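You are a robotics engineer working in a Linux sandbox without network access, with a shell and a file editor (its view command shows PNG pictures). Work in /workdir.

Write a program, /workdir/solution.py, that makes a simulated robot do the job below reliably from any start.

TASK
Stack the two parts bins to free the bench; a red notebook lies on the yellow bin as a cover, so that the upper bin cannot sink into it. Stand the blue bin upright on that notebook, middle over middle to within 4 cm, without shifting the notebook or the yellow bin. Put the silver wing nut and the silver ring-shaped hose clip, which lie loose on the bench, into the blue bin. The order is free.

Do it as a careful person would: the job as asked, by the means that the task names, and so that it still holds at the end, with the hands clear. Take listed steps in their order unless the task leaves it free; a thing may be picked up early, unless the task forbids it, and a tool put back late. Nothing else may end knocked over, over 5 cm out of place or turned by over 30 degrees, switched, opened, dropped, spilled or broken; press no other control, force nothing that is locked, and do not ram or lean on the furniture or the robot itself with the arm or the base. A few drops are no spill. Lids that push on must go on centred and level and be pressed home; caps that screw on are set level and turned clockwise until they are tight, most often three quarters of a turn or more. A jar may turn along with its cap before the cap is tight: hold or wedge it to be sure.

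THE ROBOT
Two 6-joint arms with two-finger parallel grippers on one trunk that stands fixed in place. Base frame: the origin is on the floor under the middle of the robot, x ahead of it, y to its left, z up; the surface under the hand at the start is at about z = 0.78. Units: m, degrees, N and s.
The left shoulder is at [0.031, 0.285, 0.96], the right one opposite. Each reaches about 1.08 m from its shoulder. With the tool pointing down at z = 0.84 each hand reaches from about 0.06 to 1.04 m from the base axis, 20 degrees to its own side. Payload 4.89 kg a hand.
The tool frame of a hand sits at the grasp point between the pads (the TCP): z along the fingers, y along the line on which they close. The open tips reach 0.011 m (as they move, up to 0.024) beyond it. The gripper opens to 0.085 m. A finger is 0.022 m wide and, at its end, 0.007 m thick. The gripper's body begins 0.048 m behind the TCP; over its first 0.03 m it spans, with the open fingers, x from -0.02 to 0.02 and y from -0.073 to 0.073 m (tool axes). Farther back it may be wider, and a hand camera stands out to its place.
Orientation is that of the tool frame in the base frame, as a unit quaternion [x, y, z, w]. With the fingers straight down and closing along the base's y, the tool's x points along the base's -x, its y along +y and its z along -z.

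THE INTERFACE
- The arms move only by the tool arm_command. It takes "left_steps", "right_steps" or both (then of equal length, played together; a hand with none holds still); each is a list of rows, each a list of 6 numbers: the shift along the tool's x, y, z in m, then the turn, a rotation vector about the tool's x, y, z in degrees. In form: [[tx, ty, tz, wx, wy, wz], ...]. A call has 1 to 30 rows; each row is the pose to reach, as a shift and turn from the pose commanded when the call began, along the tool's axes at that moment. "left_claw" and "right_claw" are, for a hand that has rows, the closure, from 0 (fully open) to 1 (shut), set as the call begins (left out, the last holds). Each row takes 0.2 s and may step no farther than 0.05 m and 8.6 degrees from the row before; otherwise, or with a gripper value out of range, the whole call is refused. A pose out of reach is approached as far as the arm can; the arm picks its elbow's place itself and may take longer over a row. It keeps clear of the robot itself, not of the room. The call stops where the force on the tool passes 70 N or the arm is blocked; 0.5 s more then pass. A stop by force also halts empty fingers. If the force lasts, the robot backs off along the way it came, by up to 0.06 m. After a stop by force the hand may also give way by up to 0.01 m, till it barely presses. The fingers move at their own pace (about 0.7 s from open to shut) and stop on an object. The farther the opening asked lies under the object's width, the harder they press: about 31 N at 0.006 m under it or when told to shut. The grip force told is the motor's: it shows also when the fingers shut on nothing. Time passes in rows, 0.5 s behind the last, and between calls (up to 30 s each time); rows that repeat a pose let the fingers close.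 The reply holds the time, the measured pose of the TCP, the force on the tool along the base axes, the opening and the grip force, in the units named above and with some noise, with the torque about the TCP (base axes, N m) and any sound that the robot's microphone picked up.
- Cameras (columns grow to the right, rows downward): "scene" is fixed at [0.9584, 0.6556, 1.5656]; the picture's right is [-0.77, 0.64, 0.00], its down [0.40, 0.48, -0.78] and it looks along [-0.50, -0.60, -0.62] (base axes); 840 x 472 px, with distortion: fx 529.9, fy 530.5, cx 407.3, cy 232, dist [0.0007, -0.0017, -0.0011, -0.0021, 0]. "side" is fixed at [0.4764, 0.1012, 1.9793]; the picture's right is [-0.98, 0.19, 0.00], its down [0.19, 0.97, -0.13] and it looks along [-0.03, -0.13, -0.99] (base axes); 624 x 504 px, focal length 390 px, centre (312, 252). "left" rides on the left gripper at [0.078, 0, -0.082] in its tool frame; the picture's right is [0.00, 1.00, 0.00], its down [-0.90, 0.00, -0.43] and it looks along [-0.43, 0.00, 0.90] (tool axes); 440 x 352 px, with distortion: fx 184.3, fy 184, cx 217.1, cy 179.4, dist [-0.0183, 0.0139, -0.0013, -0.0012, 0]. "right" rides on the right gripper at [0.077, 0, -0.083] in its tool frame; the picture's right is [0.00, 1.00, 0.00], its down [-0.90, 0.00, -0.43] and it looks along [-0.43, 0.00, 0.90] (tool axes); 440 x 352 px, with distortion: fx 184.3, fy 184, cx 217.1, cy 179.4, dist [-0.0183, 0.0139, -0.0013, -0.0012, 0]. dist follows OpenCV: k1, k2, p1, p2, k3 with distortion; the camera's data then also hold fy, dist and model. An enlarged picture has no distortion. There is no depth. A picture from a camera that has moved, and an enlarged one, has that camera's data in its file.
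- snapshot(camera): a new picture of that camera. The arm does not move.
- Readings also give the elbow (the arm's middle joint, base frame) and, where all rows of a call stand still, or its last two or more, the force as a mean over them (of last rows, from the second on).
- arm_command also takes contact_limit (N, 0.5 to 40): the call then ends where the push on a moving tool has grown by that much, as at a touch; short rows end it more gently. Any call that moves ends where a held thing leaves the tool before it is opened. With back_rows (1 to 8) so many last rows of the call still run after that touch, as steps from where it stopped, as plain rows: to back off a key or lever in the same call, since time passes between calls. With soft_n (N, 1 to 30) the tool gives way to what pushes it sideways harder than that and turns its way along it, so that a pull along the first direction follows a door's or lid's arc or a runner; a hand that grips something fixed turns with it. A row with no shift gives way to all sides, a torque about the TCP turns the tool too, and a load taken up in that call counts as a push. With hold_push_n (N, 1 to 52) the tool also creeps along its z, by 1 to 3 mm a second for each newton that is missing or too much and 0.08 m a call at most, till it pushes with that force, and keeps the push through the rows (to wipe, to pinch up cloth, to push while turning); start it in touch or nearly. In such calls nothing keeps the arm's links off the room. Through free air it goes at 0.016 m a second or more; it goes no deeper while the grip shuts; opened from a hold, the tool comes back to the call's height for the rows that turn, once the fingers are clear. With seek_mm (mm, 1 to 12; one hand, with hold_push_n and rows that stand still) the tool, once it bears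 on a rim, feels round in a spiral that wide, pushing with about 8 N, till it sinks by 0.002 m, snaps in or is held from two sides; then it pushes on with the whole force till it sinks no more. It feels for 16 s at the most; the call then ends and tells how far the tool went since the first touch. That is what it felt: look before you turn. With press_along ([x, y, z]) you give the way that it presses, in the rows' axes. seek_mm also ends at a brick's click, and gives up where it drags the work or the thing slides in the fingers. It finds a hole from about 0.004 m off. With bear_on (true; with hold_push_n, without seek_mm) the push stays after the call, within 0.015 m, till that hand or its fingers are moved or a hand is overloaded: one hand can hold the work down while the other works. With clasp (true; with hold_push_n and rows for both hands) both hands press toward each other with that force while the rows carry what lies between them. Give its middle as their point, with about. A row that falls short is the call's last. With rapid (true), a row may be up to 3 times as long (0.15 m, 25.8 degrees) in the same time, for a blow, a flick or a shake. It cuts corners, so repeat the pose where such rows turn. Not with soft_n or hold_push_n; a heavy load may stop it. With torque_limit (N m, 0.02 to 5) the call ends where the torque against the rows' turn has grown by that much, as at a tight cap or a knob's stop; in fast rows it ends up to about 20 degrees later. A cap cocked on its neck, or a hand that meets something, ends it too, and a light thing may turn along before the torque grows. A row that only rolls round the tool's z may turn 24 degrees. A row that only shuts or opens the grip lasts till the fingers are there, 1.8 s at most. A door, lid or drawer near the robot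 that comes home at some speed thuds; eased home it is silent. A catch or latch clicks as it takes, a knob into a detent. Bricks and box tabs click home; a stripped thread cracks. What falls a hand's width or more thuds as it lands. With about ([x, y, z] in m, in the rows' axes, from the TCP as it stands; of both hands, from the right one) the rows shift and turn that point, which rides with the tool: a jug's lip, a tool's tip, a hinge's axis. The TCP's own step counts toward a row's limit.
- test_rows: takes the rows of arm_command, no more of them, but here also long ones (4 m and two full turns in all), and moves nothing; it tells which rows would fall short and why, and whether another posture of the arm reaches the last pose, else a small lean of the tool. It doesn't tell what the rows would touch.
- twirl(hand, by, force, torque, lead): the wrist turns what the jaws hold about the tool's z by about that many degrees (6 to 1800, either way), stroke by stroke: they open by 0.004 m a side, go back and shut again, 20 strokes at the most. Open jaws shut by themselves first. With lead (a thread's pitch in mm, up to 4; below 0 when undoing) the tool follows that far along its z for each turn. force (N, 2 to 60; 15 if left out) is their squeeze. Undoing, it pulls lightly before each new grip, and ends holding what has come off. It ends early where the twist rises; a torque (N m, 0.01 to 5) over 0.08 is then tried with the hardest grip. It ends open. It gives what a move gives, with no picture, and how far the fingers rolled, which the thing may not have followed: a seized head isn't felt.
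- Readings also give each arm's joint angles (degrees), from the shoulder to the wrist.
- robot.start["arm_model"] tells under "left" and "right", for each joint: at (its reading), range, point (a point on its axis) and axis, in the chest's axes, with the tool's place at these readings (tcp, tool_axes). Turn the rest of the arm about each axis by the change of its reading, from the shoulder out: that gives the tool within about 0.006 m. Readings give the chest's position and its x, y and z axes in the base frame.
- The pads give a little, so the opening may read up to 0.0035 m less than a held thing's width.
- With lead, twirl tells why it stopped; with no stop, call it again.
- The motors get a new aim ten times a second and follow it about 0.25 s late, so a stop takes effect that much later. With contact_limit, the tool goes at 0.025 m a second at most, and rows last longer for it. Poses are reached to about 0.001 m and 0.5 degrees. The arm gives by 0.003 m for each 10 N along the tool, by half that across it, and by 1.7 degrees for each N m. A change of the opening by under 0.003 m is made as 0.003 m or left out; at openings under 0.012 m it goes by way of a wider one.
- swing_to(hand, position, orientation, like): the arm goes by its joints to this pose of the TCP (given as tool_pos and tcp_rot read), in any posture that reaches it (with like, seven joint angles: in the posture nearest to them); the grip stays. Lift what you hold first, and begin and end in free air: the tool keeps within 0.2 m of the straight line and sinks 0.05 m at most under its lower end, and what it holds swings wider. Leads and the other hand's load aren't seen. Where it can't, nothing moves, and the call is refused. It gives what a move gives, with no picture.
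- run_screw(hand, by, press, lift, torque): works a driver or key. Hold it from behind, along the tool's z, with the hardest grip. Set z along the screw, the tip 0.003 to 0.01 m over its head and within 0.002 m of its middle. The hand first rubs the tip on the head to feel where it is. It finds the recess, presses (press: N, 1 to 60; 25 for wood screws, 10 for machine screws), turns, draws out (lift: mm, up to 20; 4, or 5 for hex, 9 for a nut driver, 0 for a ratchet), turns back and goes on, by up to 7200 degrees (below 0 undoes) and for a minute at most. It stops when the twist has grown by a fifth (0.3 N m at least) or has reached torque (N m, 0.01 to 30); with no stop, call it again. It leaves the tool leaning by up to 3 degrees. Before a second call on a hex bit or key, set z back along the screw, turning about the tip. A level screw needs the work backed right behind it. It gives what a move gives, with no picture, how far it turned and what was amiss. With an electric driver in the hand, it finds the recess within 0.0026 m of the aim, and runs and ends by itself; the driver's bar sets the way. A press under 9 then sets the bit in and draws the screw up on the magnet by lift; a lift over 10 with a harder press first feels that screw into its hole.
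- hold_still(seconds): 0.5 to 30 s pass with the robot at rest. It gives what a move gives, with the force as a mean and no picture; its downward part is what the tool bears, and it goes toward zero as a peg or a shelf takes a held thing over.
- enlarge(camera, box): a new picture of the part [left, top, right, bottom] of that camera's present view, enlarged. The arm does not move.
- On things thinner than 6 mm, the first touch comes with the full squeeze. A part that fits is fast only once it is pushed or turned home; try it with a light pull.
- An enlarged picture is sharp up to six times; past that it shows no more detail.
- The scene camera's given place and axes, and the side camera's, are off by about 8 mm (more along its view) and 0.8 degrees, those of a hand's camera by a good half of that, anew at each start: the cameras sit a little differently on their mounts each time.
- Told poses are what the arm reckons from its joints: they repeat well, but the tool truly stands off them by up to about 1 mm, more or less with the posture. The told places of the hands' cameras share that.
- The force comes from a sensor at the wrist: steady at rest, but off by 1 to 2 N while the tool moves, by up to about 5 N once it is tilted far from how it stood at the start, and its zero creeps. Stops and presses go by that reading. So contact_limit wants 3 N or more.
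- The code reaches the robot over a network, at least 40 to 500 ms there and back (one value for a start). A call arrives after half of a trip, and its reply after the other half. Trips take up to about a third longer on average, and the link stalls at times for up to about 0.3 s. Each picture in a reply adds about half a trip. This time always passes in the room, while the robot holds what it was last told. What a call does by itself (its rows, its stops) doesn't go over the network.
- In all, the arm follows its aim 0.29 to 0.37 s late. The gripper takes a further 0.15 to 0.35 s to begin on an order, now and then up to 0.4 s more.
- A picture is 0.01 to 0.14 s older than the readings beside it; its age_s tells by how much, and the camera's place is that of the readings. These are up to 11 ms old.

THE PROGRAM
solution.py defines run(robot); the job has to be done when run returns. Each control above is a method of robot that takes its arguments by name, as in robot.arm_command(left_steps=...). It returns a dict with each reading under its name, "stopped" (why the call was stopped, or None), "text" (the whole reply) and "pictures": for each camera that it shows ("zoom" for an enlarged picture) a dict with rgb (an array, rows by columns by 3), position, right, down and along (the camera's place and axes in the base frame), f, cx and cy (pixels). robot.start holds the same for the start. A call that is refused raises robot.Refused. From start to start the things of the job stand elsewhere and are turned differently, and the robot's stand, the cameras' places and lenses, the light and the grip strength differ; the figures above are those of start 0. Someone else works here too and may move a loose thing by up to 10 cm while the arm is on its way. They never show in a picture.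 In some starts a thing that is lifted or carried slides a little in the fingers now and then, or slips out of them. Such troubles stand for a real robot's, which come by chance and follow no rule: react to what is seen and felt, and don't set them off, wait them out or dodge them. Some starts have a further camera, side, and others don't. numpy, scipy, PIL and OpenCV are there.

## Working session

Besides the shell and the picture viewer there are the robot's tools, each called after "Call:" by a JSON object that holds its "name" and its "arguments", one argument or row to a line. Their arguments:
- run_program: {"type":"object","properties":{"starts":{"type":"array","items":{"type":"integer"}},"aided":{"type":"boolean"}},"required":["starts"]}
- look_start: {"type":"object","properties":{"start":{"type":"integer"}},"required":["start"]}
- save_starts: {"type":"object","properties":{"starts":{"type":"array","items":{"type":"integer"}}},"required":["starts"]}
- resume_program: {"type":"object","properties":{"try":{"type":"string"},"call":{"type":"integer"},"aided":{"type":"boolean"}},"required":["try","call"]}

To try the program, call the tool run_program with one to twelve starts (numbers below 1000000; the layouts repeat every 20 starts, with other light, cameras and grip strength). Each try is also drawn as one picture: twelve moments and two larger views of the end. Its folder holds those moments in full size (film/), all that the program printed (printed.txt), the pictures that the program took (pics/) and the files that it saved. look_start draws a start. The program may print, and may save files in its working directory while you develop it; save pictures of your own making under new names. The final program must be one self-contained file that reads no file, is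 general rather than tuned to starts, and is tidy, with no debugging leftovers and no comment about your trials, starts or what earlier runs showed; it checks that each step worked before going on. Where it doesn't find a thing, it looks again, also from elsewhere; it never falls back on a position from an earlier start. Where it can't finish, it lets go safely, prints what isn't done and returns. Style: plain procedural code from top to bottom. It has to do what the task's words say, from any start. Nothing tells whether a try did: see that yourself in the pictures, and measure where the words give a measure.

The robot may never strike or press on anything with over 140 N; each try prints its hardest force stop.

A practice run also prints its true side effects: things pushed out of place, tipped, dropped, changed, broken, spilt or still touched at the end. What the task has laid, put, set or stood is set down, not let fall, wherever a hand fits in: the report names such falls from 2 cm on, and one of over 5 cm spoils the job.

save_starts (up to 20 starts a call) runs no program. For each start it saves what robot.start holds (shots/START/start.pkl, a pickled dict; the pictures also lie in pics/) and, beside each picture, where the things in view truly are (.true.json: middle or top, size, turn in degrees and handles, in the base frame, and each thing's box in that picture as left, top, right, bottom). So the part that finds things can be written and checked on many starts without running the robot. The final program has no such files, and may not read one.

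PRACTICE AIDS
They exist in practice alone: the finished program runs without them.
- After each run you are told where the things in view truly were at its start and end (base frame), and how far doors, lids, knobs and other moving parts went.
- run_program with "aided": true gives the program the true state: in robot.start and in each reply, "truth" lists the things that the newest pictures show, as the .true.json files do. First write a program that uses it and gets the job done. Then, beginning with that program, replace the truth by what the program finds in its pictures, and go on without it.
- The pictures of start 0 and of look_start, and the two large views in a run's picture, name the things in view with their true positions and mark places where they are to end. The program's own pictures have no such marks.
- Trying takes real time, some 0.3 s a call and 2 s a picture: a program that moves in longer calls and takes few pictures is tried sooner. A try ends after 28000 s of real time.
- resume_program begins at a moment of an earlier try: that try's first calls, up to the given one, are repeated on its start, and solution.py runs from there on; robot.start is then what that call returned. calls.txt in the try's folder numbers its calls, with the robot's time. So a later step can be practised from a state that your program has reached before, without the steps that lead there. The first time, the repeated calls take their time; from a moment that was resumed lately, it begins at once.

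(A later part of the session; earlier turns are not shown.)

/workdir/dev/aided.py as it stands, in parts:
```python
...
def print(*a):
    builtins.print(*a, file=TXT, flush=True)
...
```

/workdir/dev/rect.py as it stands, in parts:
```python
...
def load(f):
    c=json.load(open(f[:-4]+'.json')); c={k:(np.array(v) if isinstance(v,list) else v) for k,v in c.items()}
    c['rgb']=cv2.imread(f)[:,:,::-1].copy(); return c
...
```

```bash
cd /workdir && cat dev/p4_job.py
```

```text
# ---------------------------------------------------------------- looking

def snapshot(robot, hand):
    readings.update(robot.snapshot(camera=hand))
    return prepare(hand, readings["pictures"][hand])


def zoom(robot, hand, point, half):
    """An enlarged picture that reaches about so far to either side of the point."""
    camera = remounted(mounts[hand]["views"][-1], mounts[hand]["change"])
    position, turn = tool_pose(hand)
    point = turn.inv().apply(point - position)
    size = np.array(camera["clear"].shape[::-1])
    depth = (point - camera["position"]) @ camera["axes"][2]
    span = size * np.clip(half * camera["focal"][0] / depth / size[0], 1 / 12, 0.45)
    middle = np.clip(project(camera, point), span, size - span)
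    readings.update(robot.enlarge(camera=hand, box=[int(edge) for edge in np.r_[middle - span, middle + span]]))
    return prepare(hand, readings["pictures"]["zoom"])


def look(robot, hand, target, height, yaw=0):
    """A picture of the target with the hand at that height, leaning as far as the arm's reach asks for."""
    for pitch in range(0, -50, -5):
        turn = attitude(yaw, pitch)
        sight, mount = turn.apply([-0.16, 0, 1]), turn.apply(CAMERA_PLACE)
        point = target - mount + sight * (height + mount[2] - target[2]) / sight[2]
        if in_reach(hand, point, turn):
            break
    travel(robot, hand, point, (yaw, pitch), OPEN)
    return snapshot(robot, hand)


def survey(robot, spot):
    """Look over the bench from one viewpoint after another till `spot` finds its thing."""
    for hand, x, y, height, yaw in (("right", 0.62, -0.25, 1.28, 0), ("right", 0.62, -0.45, 1.22, 25),
                                    ("left", 0.62, 0.1, 1.25, -25), ("right", 0.6, -0.15, 1.2, -25),
                                    ("left", 0.62, 0.4, 1.28, 0)):
        place = spot(look(robot, hand, np.array([x, y, BENCH + 0.1]), height, yaw))
        if place is not None:
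            return place
    return None


def find_notebook(robot):
    rough = survey(robot, spot_notebook)
    if rough is None:
        return None
    for hand in SIDE:
        place = spot_notebook(look(robot, hand, rough[:3], 1.16))
        if place is not None:
            return place
    return rough


def find_bin_on_bench(robot):
    rough = survey(robot, spot_bin)
    if rough is None:
        return None
    hand = "left" if rough[1] > 0.1 else "right"
    yaw = wrap(rough[3] + 90, neutral_yaw(hand, rough[:3]), 180)
    place = spot_bin(look(robot, hand, at_height(rough, BENCH + BIN_HEIGHT), 1.17, yaw), BENCH, [rough])
    return rough if place is None else place


def find_bin_on_notebook(robot, book, expected):
    for hand in SIDE:
        place = spot_bin(look(robot, hand, at_height(book, STACK_TOP), 1.2), BOOK_TOP, [expected])
        if place is not None:
            return place
    return None


# ---------------------------------------------------------------- stacking the bins

def yellow_box(book):
    return on_level(book, BENCH), BIN_HALF + 0.006, BOOK_TOP + 0.004


def plan_bin_grip(place, book):
    """The hand that takes the bin by a side wall, its grip point and yaw in the bin's frame, and the bin's goal."""
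    plans = []
    surface = hand_surface(WALL_OPENING)
    for hand in SIDE:
        for wall in (1, -1):
            grip = WALL_GRIP * [wall, 1, 1]
            for yaw in (90, -90):
                for turn in wrap(book[3] - place[3], 0, 180) + np.array([-180, 0, 180]):
                    goal = np.r_[book[:3], place[3] + turn]
                    first, last = placed(grip, place), placed(grip, goal)
                    first_yaw = wrap(place[3] + yaw, neutral_yaw(hand, first))
                    ends = ((first, first_yaw), (last, first_yaw + turn))
                    if not all(abs(angle - neutral_yaw(hand, point)) < WRIST_RANGE
                               and in_reach(hand, at_height(point, last[2] + BIN_SAG), attitude(angle))
                               for point, angle in ends):
                        continue
                    gap = clearance(hand, first, attitude(first_yaw), surface, [yellow_box(book)])
                    facing = wall * unit(place[3]) @ [1, -0.5 * SIDE[hand], 0]
                    cost = abs(turn) / 60 + facing + abs(first_yaw) / 180 + apart(first, ARM_BASE[hand]) * 4
                    if gap > 0.005:
                        plans.append((cost + max(0, 0.03 - gap) * 100, hand, grip, yaw, goal))
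    return min(plans, key=lambda plan: plan[0])[1:] if plans else None


def hover_over_wall(robot, hand, seen, grip, yaw):
    """Bring the open fingers over the bin's wall and check from close by where it stands; gives that place."""
    if not travel(robot, hand, placed(grip, seen) + 0.092 * UP, (seen[3] + yaw, 0), WALL_OPENING):
        return None
    place = follow_bin(snapshot(robot, hand), seen, sorted(np.arange(-0.09, 0.1, 0.015), key=abs))
    if place is None or apart(seen, place) > 0.02:
        return None
    return place if move(robot, hand, placed(grip, place) + 0.075 * UP, (place[3] + yaw, 0)) else None


def move_bin(robot, hand, place, grip, yaw, goal):
    """Take the bin by its wall and stand it at the goal; tells whether the hand got there.

    It is carried high enough to clear the notebook even if it sags in the fingers.  If it hangs out of balance or
    slides to the finger tips while it is being lifted, it is stood down again at once.
    """
    start, end = placed(grip, place), placed(grip, goal)
    unloaded = felt_torque(robot, hand)
    astride = move(robot, hand, start, (place[3] + yaw, 0), contact_limit=5)
    if not (astride and 0.0015 < set_fingers(robot, hand, 0) < 0.006):
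        let_go(robot, hand, max(0, WALL_OPENING - grip_width(hand)))
        return False
    width, height = grip_width(hand), end[2] + BIN_SAG
    middle = tool_pose(hand)[1].inv().apply(at_height(place, start[2]) - start)
    lifted = (rise(robot, hand, start[2] + 0.02, step=0.015) and abs(felt_torque(robot, hand) - unloaded) < 0.3
              and rise(robot, hand, height, step=0.02) and abs(grip_width(hand) - width) < 0.0015)
    arrived = lifted and move(robot, hand, at_height(end, height), (goal[3] + yaw, 0), step=0.035, pivot=middle)
    if lifted and not arrived and holds_something(robot, hand):
        move(robot, hand, at_height(start, height), (place[3] + yaw, 0), step=0.03, pivot=middle)
    if grip_width(hand) > 0.0015:
        put_down(robot, hand, 0.035)
    rise(robot, hand)
    return apart(tool_pose(hand)[0], end) < 0.08


def stack_bins(robot, book, expected=None):
    """Stand the blue bin on the notebook, unless it is there as expected; gives its place once that is seen right."""
    for _ in range(ATTEMPTS):
        place = None if expected is None else find_bin_on_notebook(robot, book, expected)
        if place is not None and apart(place, book) < 0.025:
            return place
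        if place is None:
            expected, place = None, find_bin_on_bench(robot)
        plan = None if place is None else plan_bin_grip(place, book)
        if plan is None:
            return None
        hand, grip, yaw, goal = plan
        place = hover_over_wall(robot, hand, place, grip, yaw)
        if place is not None and move_bin(robot, hand, place, grip, yaw, goal):
            expected = goal
    return None


# ---------------------------------------------------------------- putting the parts in

def stack_boxes(book, stack):
    return [yellow_box(book), (stack, BIN_HALF + 0.003, STACK_TOP)]


def lies_of(name):
    return [lie for lie in LIES if lie["name"] == name]


def look_closer(robot, hand, name, point, reach):
    """The named part as an enlarged picture shows it within reach of the point, if it does."""
    part = best_of(fit_parts(zoom(robot, hand, point, reach + 0.045), point, reach, lies_of(name)))
    return part if part and part["score"] > LIKELY else None


def scan_bench(robot, hand, middle, stack):
    """All that looks like a part round that point, on the open strip of the bench that the stack stands on."""
    look(robot, hand, middle, 1.14)
    corners = placed(block((-0.068, 0.068), (-0.11, 0.11), (BENCH - BOOK_TOP, BIN_HEIGHT)), stack)
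    parts = []
    for offset in block((-0.095, 0.095), (-0.125, 0.125), (0,)):
        pic = hide(zoom(robot, hand, middle + offset, 0.17), [corners])
        parts += [part for point in busy_spots(pic, BENCH) if abs(point[0] - stack[0]) < 0.21
                  for part in fit_parts(pic, point, 0.03, LIES)]
    return distinct(parts)


def scan_bin(robot, hand, stack):
    """All that looks like a part on the floor of the blue bin."""
    floor = placed([0, 0, BIN_FLOOR], stack)
    look(robot, hand, floor, 1.14)
    parts = []
    for along in (-0.055, 0.055):
        pic = zoom(robot, hand, floor + along * unit(stack[3] + 90), 0.105)
        parts += [part for point in busy_spots(pic, floor[2]) for part in fit_parts(pic, point, 0.03, LIES)]
    return distinct(part for part in parts if np.all(np.abs(local(part["place"][:3], stack)[:2]) < BIN_HALF))


def find_part(robot, name, stack, known, dismissed, lifted):
    """Search the bench all round the stack, but for the dismissed places, and the bin once the part has been lifted.

    Other parts that turn up on the way are noted in `known`.
    """
    doubtful = []
    for offset in ((0, 0.32), None, (-0.12, 0.12), (0.12, 0.48), (0.15, 0.15), (-0.12, 0.52), (0, -0.32), (-0.1, -0.1),
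                   (0, 0.75)):
        hand = "right" if offset and offset[1] < 0 else "left"
        if offset is None:
            suspects = scan_bin(robot, hand, stack) if lifted else []
        else:
            suspects = scan_bench(robot, hand, at_height(stack[:2] + offset, BENCH), stack)
            known.update((part["lie"]["name"], part) for part in reversed(suspects) if part["score"] > SURE)
        suspects = [part for part in suspects if part["lie"]["name"] == name and part["score"] > FAINT
                    and all(apart(part["place"], place) > 0.02 for place in dismissed)]
        for suspect in suspects[:3]:
            part = look_closer(robot, hand, name, suspect["place"][:3], 0.012)
            if part and (part["score"] > SURE or offset is None):
                return part
            doubtful += [part] if part else []
    return best_of(doubtful)


def grasp_point(part, angles, short):
    """Where the TCP goes for the closed pads to cover the part's middle, or to stay that far short of it."""
    along = attitude(*angles).apply(UP)
    lean = np.hypot(along[0], along[1])
    tips = part["place"][:3] + (0.01 * lean - short) * unit(heading(along)) + (part["lie"]["tips"] + 0.011 * lean) * UP
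    return tips - finger_reach(part["lie"]["widths"][0]) * along


def plan_grasp(hand, part, stack, boxes, bad_yaws):
    """The attitude, opening and shortfall of the best grip that keeps the hand clear of the boxes and off those yaws.

    The hand also keeps, where it can, out of the crowded back of the bench.
    """
    lie, place, plans = part["lie"], part["place"], []
    back = max(place[0] + 0.03, stack[0] + 0.1)
    for short in (0, 0.005, 0.01, 0.015):
        for angle in range(0, 360, 10):
            yaw = wrap(place[3] + angle + 90)
            failed_before = any(abs(wrap(yaw - bad)) < 25 for bad in bad_yaws)
            if failed_before or wrist_twist(hand, place[:3], yaw) > WRIST_RANGE - 15:
                continue
            skew = abs(wrap(angle, 0, 180))
            poorness, opening = (np.interp(skew, GRIP_ANGLES, lie[key]) for key in ("costs", "openings"))
            surface = hand_surface(opening)
            for pitch in range(-35, 36, 5) if short == 0 else (-35, 35):
                turn, point = attitude(yaw, pitch), grasp_point(part, (yaw, pitch), short)
                along = turn.apply(UP)
                above = point - 0.13 * along
                gap = min(clearance(hand, end, turn, surface, boxes) for end in (point, above))
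                if gap > 0.002 and in_reach(hand, at_height(above, TRAVEL_HEIGHT), turn):
                    awkward = abs(pitch) / 15 + abs(yaw) / 120 + max(0, -along[0]) * 6
                    tight = max(0, 0.02 - gap) * 300 + max(0, 0.007 - gap) * 3000
                    crowded = max(0, (turn.apply(surface) + point)[:, 0].max() - back) * 40
                    plans.append((poorness + awkward + tight + crowded + 2000 * short, (yaw, pitch), opening, short))
    return min(plans)[1:] if plans else None


def track_part(robot, hand, part):
    """The part as the hand sees it from close by, if it still lies there."""
    part = refine(zoom(robot, hand, part["place"][:3], 0.06), part, 0.012)
    return dict(part, near=True) if part["score"] > TRACE else None


def hover_over_part(robot, hand, part, angles, opening, short):
    above = grasp_point(part, angles, short) - 0.13 * attitude(*angles).apply(UP)
    return track_part(robot, hand, part) if travel(robot, hand, above, angles, opening) else None


def pick_part(robot, hand, part, angles, opening, short):
    """Close the fingers on the part, checking once more on the way down where it lies; tells whether they hold it."""
    along = attitude(*angles).apply(UP)
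    if move(robot, hand, grasp_point(part, angles, short) - 0.05 * along, angles, contact_limit=6):
        part = track_part(robot, hand, part)
        if part and move(robot, hand, grasp_point(part, angles, short) - 0.025 * along, angles, contact_limit=6):
            point = grasp_point(part, angles, short)
            move(robot, hand, point, angles, contact_limit=5)
            if np.linalg.norm(tool_pose(hand)[0] - point) < 0.004 and holds_something(robot, hand):
                return True
            set_fingers(robot, hand, opening)
    back_off(robot, hand, 0.08)
    return False


def outward(hand, stack):
    return unit(wrap(stack[3], 90 * SIDE[hand], 180))


def draw_aside(robot, hand, stack, distance):
    """Move the hand straight away from the stack's long middle line, till it is that far from it."""
    position, away = tool_pose(hand)[0], outward(hand, stack)
    missing = distance - (position - stack[:3]) @ away
    return missing < 0.005 or move(robot, hand, position + missing * away, step=0.025)


def carry_part(robot, hand, stack, spot):
    """Bring the held part over the spot in the bin; it is lifted beside the stack, well away from the bench's edge."""
    width = grip_width(hand)
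    beside = stack[:3] + [0.02, 0, 0] + 0.2 * outward(hand, stack)
    yaw, neutral = wrap(stack[3] + 90, neutral_yaw(hand, spot)), neutral_yaw(hand, beside)
    turned = (np.clip(yaw, neutral - WRIST_RANGE, neutral + WRIST_RANGE), 0)
    return (back_off(robot, hand, 0.03, step=0.02) and draw_aside(robot, hand, stack, 0.2)
            and move(robot, hand, at_height(beside, BENCH + 0.055), turned, step=0.03)
            and abs(grip_width(hand) - width) < 0.002
            and rise(robot, hand, TRAVEL_HEIGHT - 0.01, step=0.03)
            and move(robot, hand, at_height(spot, TRAVEL_HEIGHT - 0.01), (yaw, 0), step=0.035))


def lower_part(robot, hand, stack, spot):
    """Lower the held part between the bin's walls till it meets the floor."""
    across, angles = unit(stack[3]), (stack[3] + 90, 0)
    seen = follow_bin(snapshot(robot, hand), stack)
    if seen is not None:
        spot = spot + np.clip((placed(local(spot, stack), seen) - spot) @ across, -0.01, 0.01) * across
    for shift in (0, 0.004, -0.004):
        point = spot + shift * across
        if not move(robot, hand, at_height(point, STACK_TOP - 0.035), angles, step=0.03):
            return False
        move(robot, hand, point + 0.012 * UP, angles, contact_limit=4)
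        if not holds_something(robot, hand):
            return False
        if tool_pose(hand)[0][2] < spot[2] + 0.048:
            return True
    return False


def put_in_bin(robot, name, book, stack, known):
    """Put the named part into the blue bin; tells whether it has been seen lying there.

    A grip that fails is tried from another side.  A part that is only caught by an edge is drawn into the open along
    the bench and taken anew.
    """
    spot = placed([0, SPOTS[name], BIN_FLOOR], stack)
    failures, dismissed, regrips, lifted = [], [], 0, False
    for _ in range(ATTEMPTS):
        part = known.get(name) or find_part(robot, name, stack, known, dismissed, lifted)
        known.pop(name, None)
        if part is None or part["place"][2] > BENCH:
            return part is not None
        bad_yaws = [yaw for place, yaw in failures if apart(place, part["place"]) < 0.01]
        hand = "left" if part["place"][1] > stack[1] - 0.03 else "right"
        others = [(other["place"], np.full(2, 0.022), BENCH + 0.02) for other in known.values()]
        plan = (plan_grasp(hand, part, stack, stack_boxes(book, stack) + others, bad_yaws)
                or plan_grasp(hand, part, stack, stack_boxes(book, stack), bad_yaws))
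        if plan is None or len(bad_yaws) >= (4 if part["score"] > SURE else 1):
            dismissed.append(part["place"])
            continue
        seen = hover_over_part(robot, hand, part, *plan)
        if seen and "near" not in part and abs(wrap(seen["place"][3] - part["place"][3], 0, 180)) > 25:
            known[name] = seen
            continue
        if not (seen and pick_part(robot, hand, seen, *plan)):
            failures.append((part["place"], plan[0][0]))
            continue
        least, most = part["lie"]["widths"]
        if regrips < 3 and (plan[2] > 0 or not least < grip_width(hand) < most):
            regrips += 1
            back_off(robot, hand, 0.002)
            draw_aside(robot, hand, stack, 0.18)
            let_go(robot, hand, 0.02)
            continue
        over_spot = carry_part(robot, hand, stack, spot)
        lifted = lifted or tool_pose(hand)[0][2] > BOOK_TOP
        if over_spot and lower_part(robot, hand, stack, spot):
            let_go(robot, hand, 0.009)
            look(robot, hand, spot, 1.14)
            if look_closer(robot, hand, name, spot, 0.03):
                return True
        elif holds_something(robot, hand):
            if tool_pose(hand)[0][2] > BOOK_TOP:
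                rise(robot, hand)
            draw_aside(robot, hand, stack, 0.2)
            put_down(robot, hand, 0.02)
    return False


# ---------------------------------------------------------------- the job

def do_job(robot, undone):
    for hand in SIDE:
        prepare(hand, robot.start["pictures"][hand])
    book = find_notebook(robot)
    stack = None if book is None else stack_bins(robot, book)
    if stack is None:
        return
    known = {}
    for name in SPOTS:
        if put_in_bin(robot, name, book, stack, known):
            del undone[name]
    if stack_bins(robot, book, stack) is not None:
        del undone["blue bin"]


def run(robot):
    readings.update(robot.start)
    mounts.clear()
    undone = {"blue bin": "standing on the middle of the notebook", **{name: "lying in the blue bin" for name in SPOTS}}
    try:
        do_job(robot, undone)
    except robot.Refused as refusal:
        print("The robot refused a call:", refusal)
        for hand in SIDE:
            if readings[hand + "_finger_force"] > 10 and grip_width(hand) > 0.0015:
                put_down(robot, hand, 0.02)
    for hand in SIDE:
        park(robot, hand)
    for thing, state in undone.items():
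        print(f"Not done: the {thing} has not been seen {state}.")
    if not undone:
        print("Done: the blue bin stands on the notebook, with the wing nut and the hose clip in it.")
```

```bash
cd /workdir && python3 - <<'E'
from PIL import Image, ImageDraw
names="104_zoom 106_zoom 117_left 126_left 140_zoom 142_zoom 151_left 161_zoom 163_zoom 174_left 183_zoom 185_zoom".split()
W,H=400,320
im=Image.new("RGB",(W*4,H*3))
for i,n in enumerate(names):
    p=Image.open(f"runs/026_start8007/pics/{n}.png").convert("RGB").resize((W,H))
    ImageDraw.Draw(p).text((4,4),n,fill=(255,255,0))
    im.paste(p,((i%4)*W,(i//4)*H))
im.save("/tmp/m8007.png")
E
python3 -c "
import json
for n in '104_zoom 106_zoom 117_left 140_zoom 142_zoom 161_zoom 163_zoom 183_zoom 185_zoom'.split():
    d=json.load(open(f'/workdir/runs/026_start8007/pics/{n}.json')); print(n,{k:d[k] for k in d if k in ('position','along','right')})
"; ls runs/026_start8007/pics | grep -v png | head -5
```

```text
104_zoom {'position': [0.4757, 0.3881, 1.0174], 'right': [0.0829, 0.9966, 0.0025], 'along': [0.4304, -0.0336, -0.902]}
106_zoom {'position': [0.4757, 0.3892, 0.937], 'right': [0.0916, 0.9958, -0.0017], 'along': [0.4221, -0.0404, -0.9057]}
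117_left {'position': [0.6171, 0.2693, 1.2229], 'right': [-0.0003, 1.0, -0.0004], 'along': [0.4302, -0.0002, -0.9027]}
140_zoom {'position': [0.7217, 0.1679, 1.0169], 'right': [-0.642, 0.7667, -0.0036], 'along': [0.3294, 0.2717, -0.9042]}
142_zoom {'position': [0.7221, 0.1685, 0.9368], 'right': [-0.6474, 0.7621, 0.0026], 'along': [0.325, 0.2792, -0.9036]}
161_zoom {'position': [0.7405, 0.1697, 1.0166], 'right': [-0.7066, 0.7076, -0.0068], 'along': [0.3113, 0.3021, -0.901]}
163_zoom {'position': [0.7418, 0.1702, 0.937], 'right': [-0.7111, 0.703, -0.0037], 'along': [0.3032, 0.3019, -0.9038]}
183_zoom {'position': [0.7482, 0.2129, 1.0172], 'right': [0.4966, 0.8679, 0.0029], 'along': [0.3766, -0.2125, -0.9016]}
185_zoom {'position': [0.7486, 0.2138, 0.9366], 'right': [0.4967, 0.8678, 0.0026], 'along': [0.3762, -0.2127, -0.9018]}
000_left.json
000_right.json
000_scene.json
000_side.json
004_right.json
```

View /tmp/m8007.png

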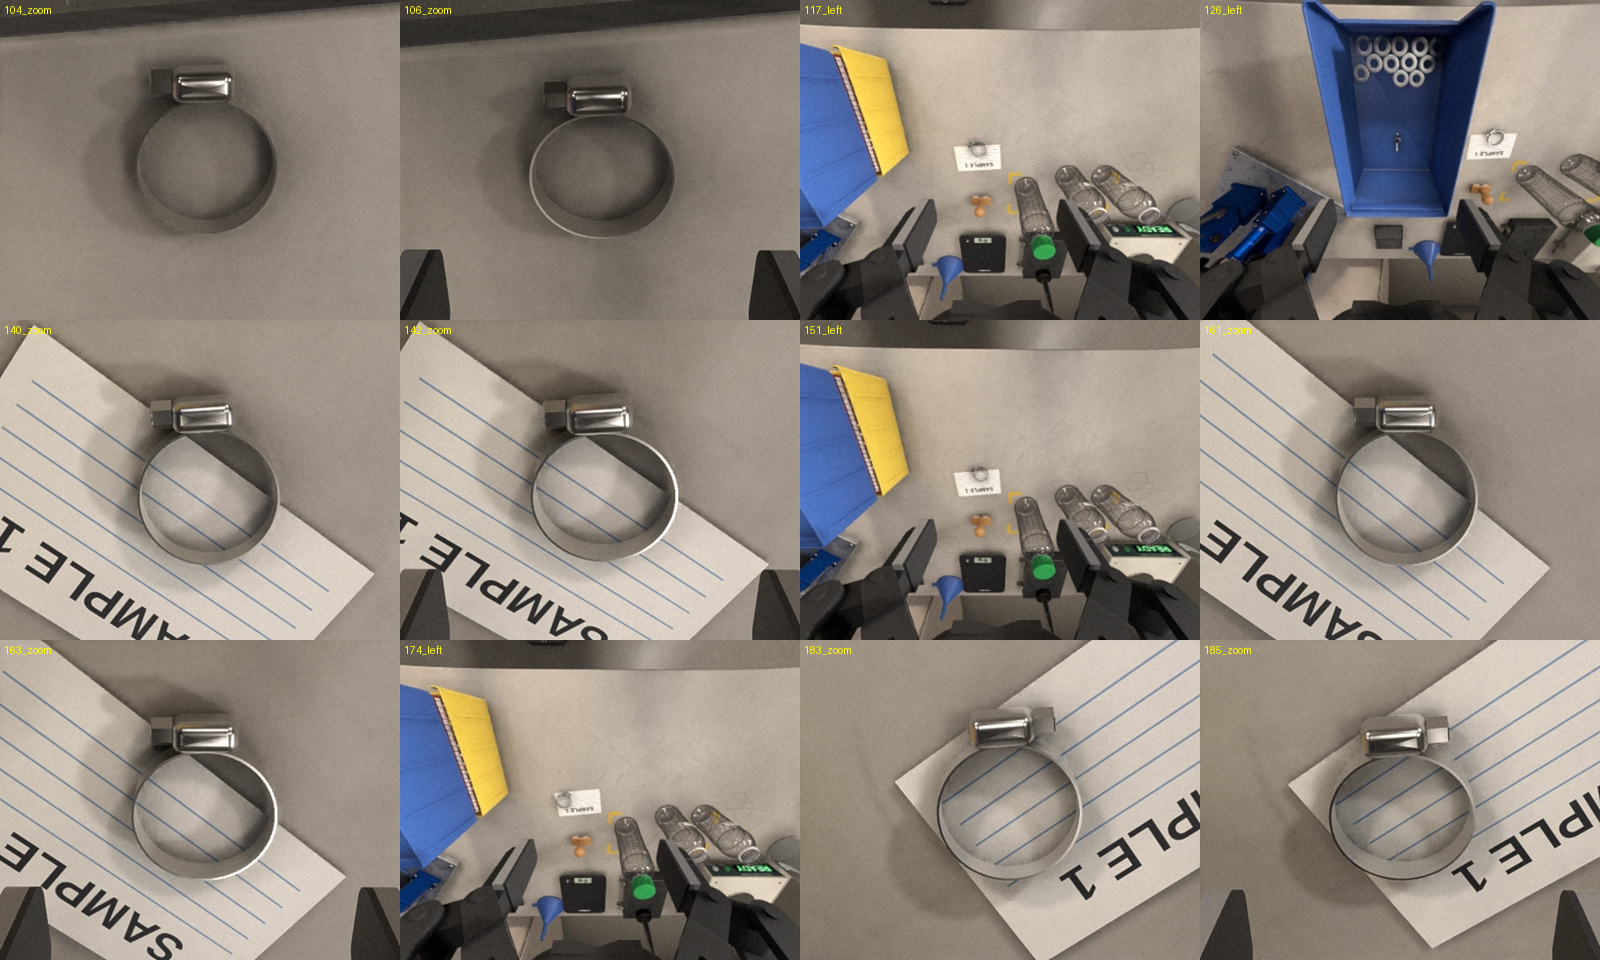

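```bash
cd /workdir && for s in 3002 5004; do echo == $s; awk '{printf "%s:%s:%s ", $1,$2,substr($4,1,3)}' runs/026_start$s/calls.txt; echo; ls runs/026_start$s/pics | grep png | sed 's/.png//' | tr '\n' ' '; echo; done; for s in 1000 2001 4003 6005 7006 9008 10009; do echo $s $(tail -1 runs/026_start$s/calls.txt) $(cat runs/026_start$s/printed.txt | cut -c1-30); done
```

```text
== 3002
1:3.3:arm 2:5.7:arm 3:5.8:sna 4:8.4:arm 5:12.0:arm 6:12.1:sna 7:16.0:arm 8:18.6:arm 9:18.7:sna 10:21.7:arm 11:21.8:sna 12:23.9:arm 13:30.3:arm 14:30.4:sna 15:32.0:arm 16:33.4:arm 17:37.1:arm 18:38.9:arm 19:40.1:arm 20:41.5:arm 21:45.3:arm 22:49.8:arm 23:55.6:arm 24:57.4:arm 25:59.2:arm 26:62.6:arm 27:66.2:arm 28:66.3:sna 29:69.6:arm 30:69.8:sna 31:70.1:enl 32:78.5:enl 33:79.4:enl 34:82.5:enl 35:85.5:enl 36:91.3:arm 37:99.3:arm 38:99.4:enl 39:103.5:arm 40:103.7:enl 41:105.5:arm 42:107.3:arm 43:109.1:arm 44:110.1:arm 45:111.6:arm 46:113.4:arm 47:117.2:arm 48:122.0:arm 49:122.1:sna 50:122.5:enl 51:129.1:enl 52:130.3:enl 53:132.6:enl 54:136.0:enl 55:139.0:arm 56:146.3:arm 57:146.4:enl 58:150.6:arm 59:150.7:enl 60:152.2:arm 61:154.0:arm 62:155.7:arm 63:155.9:sna 64:156.2:enl 65:163.6:enl 66:164.9:enl 67:166.1:enl 68:169.0:enl 69:171.6:arm 70:178.9:arm 71:179.0:enl 72:183.1:arm 73:183.3:enl 74:185.2:arm 75:187.0:arm 76:188.5:arm 77:189.7:arm 78:193.7:arm 79:197.7:arm 80:200.6:arm 81:203.0:arm 82:203.2:sna 83:204.8:arm 84:208.4:arm 85:209.6:arm 86:211.1:arm 87:213.5:arm 88:217.5:arm 89:221.6:arm 90:221.7:sna 91:222.1:enl 92:228.6:arm 93:235.9:arm 94:236.1:enl 95:240.2:arm 96:240.3:enl 97:242.2:arm 98:244.0:arm 99:246.4:arm 100:247.6:arm 101:248.7:arm 102:251.5:arm 103:254.5:arm 104:256.9:arm 105:257.0:sna 106:258.7:arm 107:262.2:arm 108:263.4:arm 109:264.9:arm 110:267.3:arm 111:271.3:arm 112:275.2:arm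 113:275.4:sna 114:275.7:enl 115:277.2:arm 116:277.3:sna 117:281.6:arm 
000_left 000_right 000_scene 000_side 004_right 008_left 012_right 014_right 019_right 037_left 040_left 041_zoom 042_zoom 044_zoom 045_zoom 046_zoom 052_zoom 054_zoom 066_left 067_zoom 068_zoom 070_zoom 071_zoom 072_zoom 077_zoom 079_zoom 084_left 085_zoom 086_zoom 087_zoom 089_zoom 090_zoom 094_zoom 096_zoom 107_left 116_left 117_zoom 121_zoom 123_zoom 134_left 143_left 144_zoom 146_left 
== 5004
1:2.2:arm 2:4.7:arm 3:5.1:sna 4:8.3:arm 5:12.0:arm 6:12.6:sna 7:16.8:arm 8:19.6:arm 9:20.0:sna 10:23.1:arm 11:23.5:sna 12:26.2:arm 13:33.0:arm 14:33.4:sna 15:35.4:arm 16:37.1:arm 17:41.2:arm 18:43.5:arm 19:45.1:arm 20:46.9:arm 21:51.0:arm 22:54.5:arm 23:60.5:arm 24:62.3:arm 25:64.4:arm 26:68.3:arm 27:72.0:arm 28:72.4:sna 29:76.2:arm 30:76.6:sna 31:77.3:enl 32:85.4:enl 33:89.1:enl 34:94.5:enl 35:105.0:enl 36:108.6:arm 37:116.2:arm 38:116.6:enl 39:121.1:arm 40:121.5:enl 41:123.4:arm 42:125.5:arm 43:128.2:arm 44:128.6:sna 45:129.3:enl 46:136.8:enl 47:142.8:enl 48:150.0:enl 49:160.3:enl 50:164.3:arm 51:171.9:arm 52:172.3:enl 53:176.9:arm 54:177.4:enl 55:179.7:arm 56:181.8:arm 57:183.9:arm 58:185.4:arm 59:188.7:arm 60:191.9:arm 61:194.6:arm 62:195.0:sna 63:197.2:arm 64:200.9:arm 65:202.4:arm 66:204.3:arm 67:207.0:arm 68:209.2:arm 69:209.6:sna 70:210.2:enl 71:214.4:arm 72:222.1:arm 73:222.5:enl 74:226.9:arm 75:227.4:enl 76:229.7:arm 77:231.8:arm 78:234.6:arm 79:236.0:arm 80:239.1:arm 81:242.4:arm 82:245.2:arm 83:245.6:sna 84:247.8:arm 85:251.6:arm 86:253.1:arm 87:255.0:arm 88:257.7:arm 89:259.9:arm 90:260.3:sna 91:261.0:enl 92:262.7:arm 93:263.1:sna 94:267.5:arm 
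000_left 000_right 000_scene 000_side 003_right 008_left 012_right 014_right 019_right 038_left 041_left 042_zoom 043_zoom 045_zoom 046_zoom 048_zoom 053_zoom 055_zoom 060_left 061_zoom 062_zoom 064_zoom 065_zoom 067_zoom 072_zoom 074_zoom 084_left 092_left 093_zoom 097_zoom 100_zoom 109_left 117_left 118_zoom 120_left 
1000 80 180.3 s arm_command Done: the blue bin stands on t
2001 81 185.7 s arm_command Done: the blue bin stands on t
4003 81 195.0 s arm_command Done: the blue bin stands on t
6005 84 197.1 s arm_command Done: the blue bin stands on t
7006 81 193.4 s arm_command Done: the blue bin stands on t
9008 80 171.4 s arm_command Done: the blue bin stands on t
10009 82 198.5 s arm_command Done: the blue bin stands on t
```

View /workdir/runs/026_start3002/film.png

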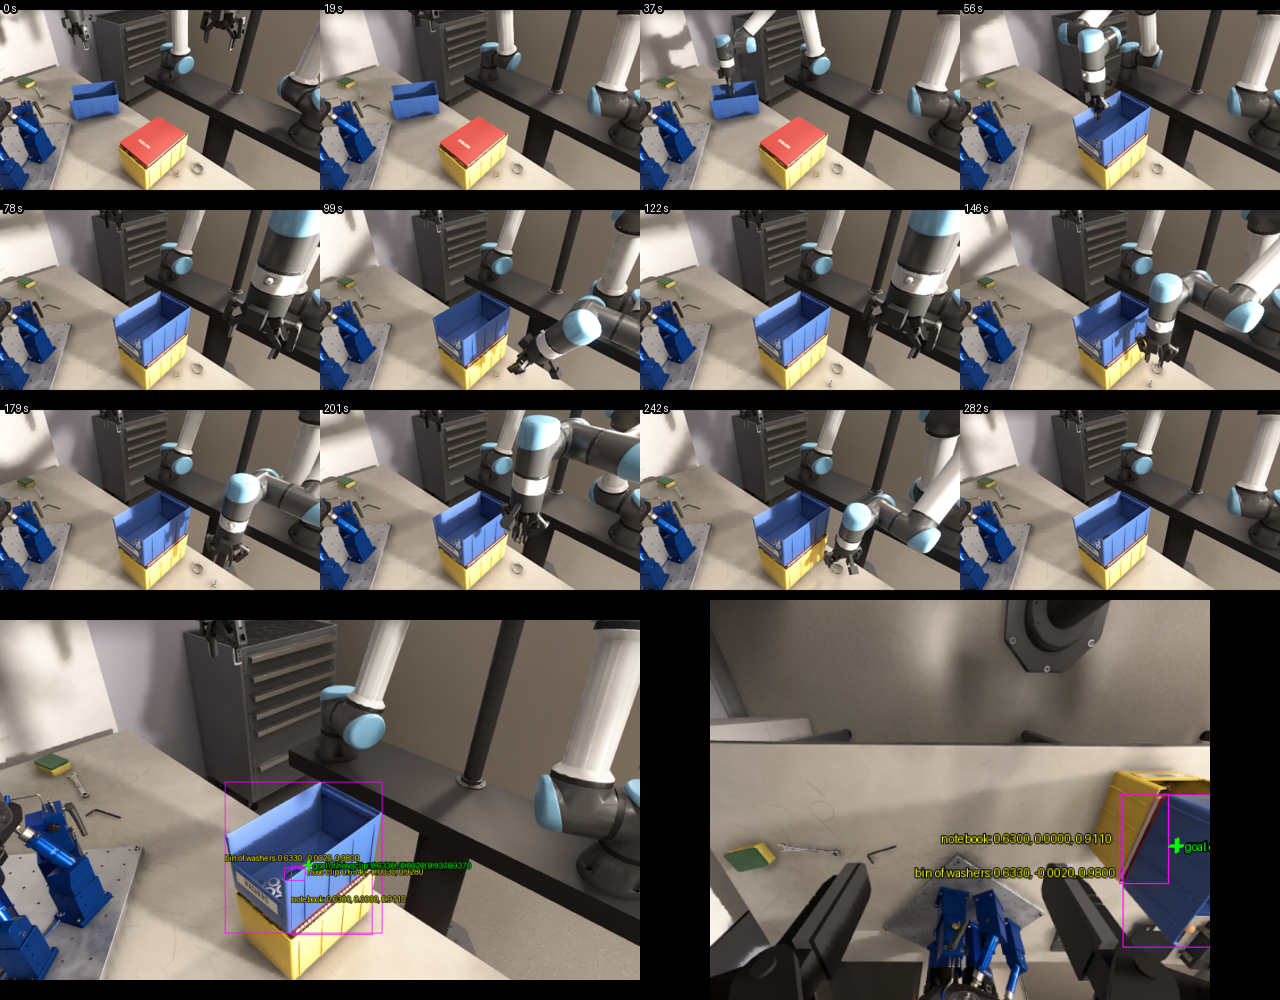

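View /workdir/runs/026_start5004/film.png

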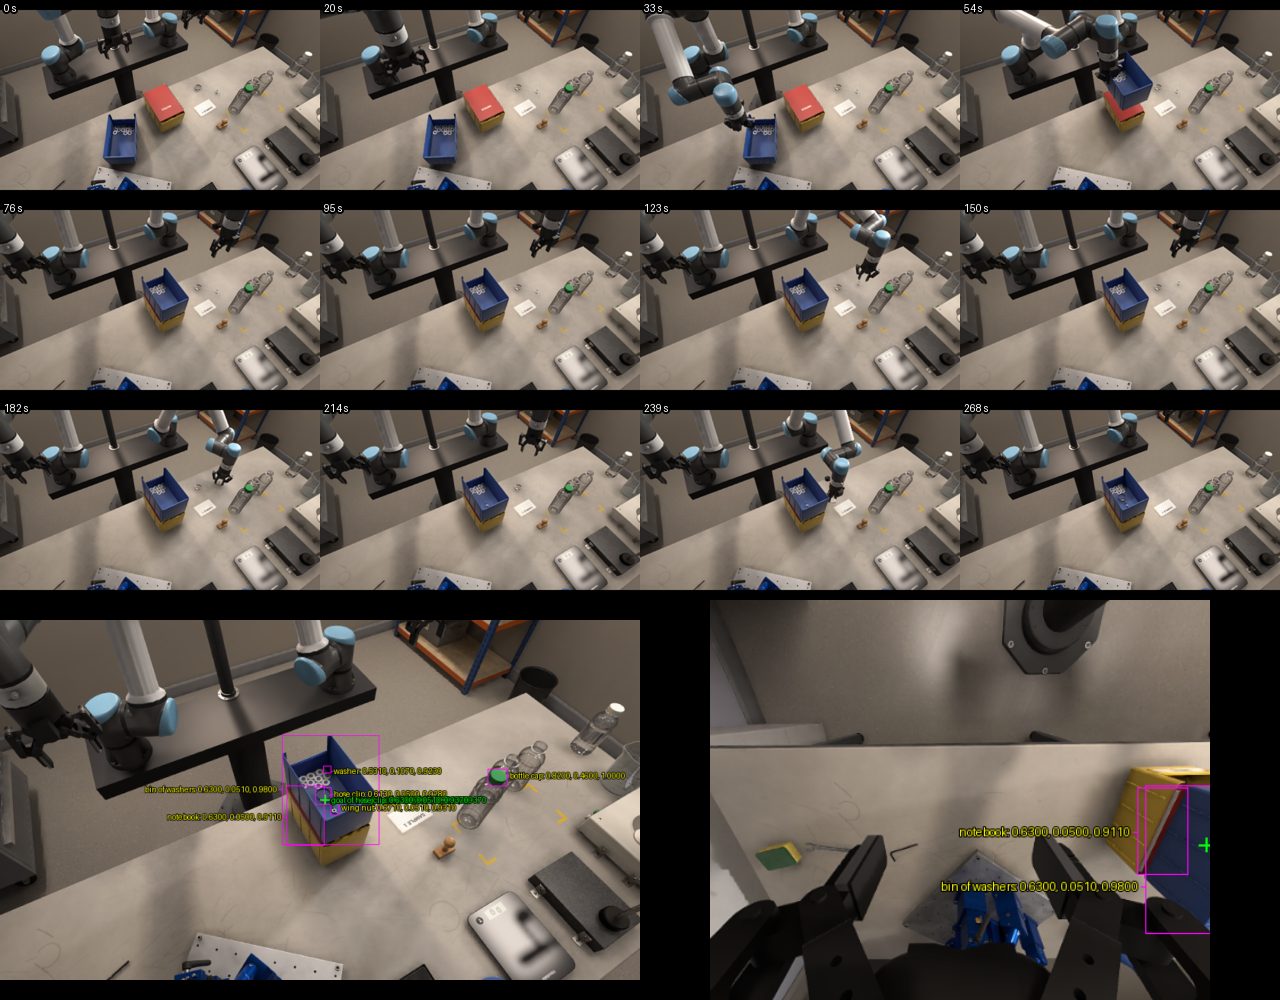

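```bash
cd /workdir && python3 - <<'E'
from PIL import Image, ImageDraw
items=[("3002",n) for n in "077_zoom 079_zoom 084_left 143_left".split()]+[("5004",n) for n in "053_zoom 055_zoom 060_left 117_left".split()]
W,H=360,288
im=Image.new("RGB",(W*4,H*2))
for i,(s,n) in enumerate(items):
    p=Image.open(f"runs/026_start{s}/pics/{n}.png").convert("RGB").resize((W,H))
    ImageDraw.Draw(p).text((4,4),s+" "+n,fill=(255,255,0))
    im.paste(p,((i%4)*W,(i//4)*H))
im.save("/tmp/m2.png")
E
```

```text
(no output)
```

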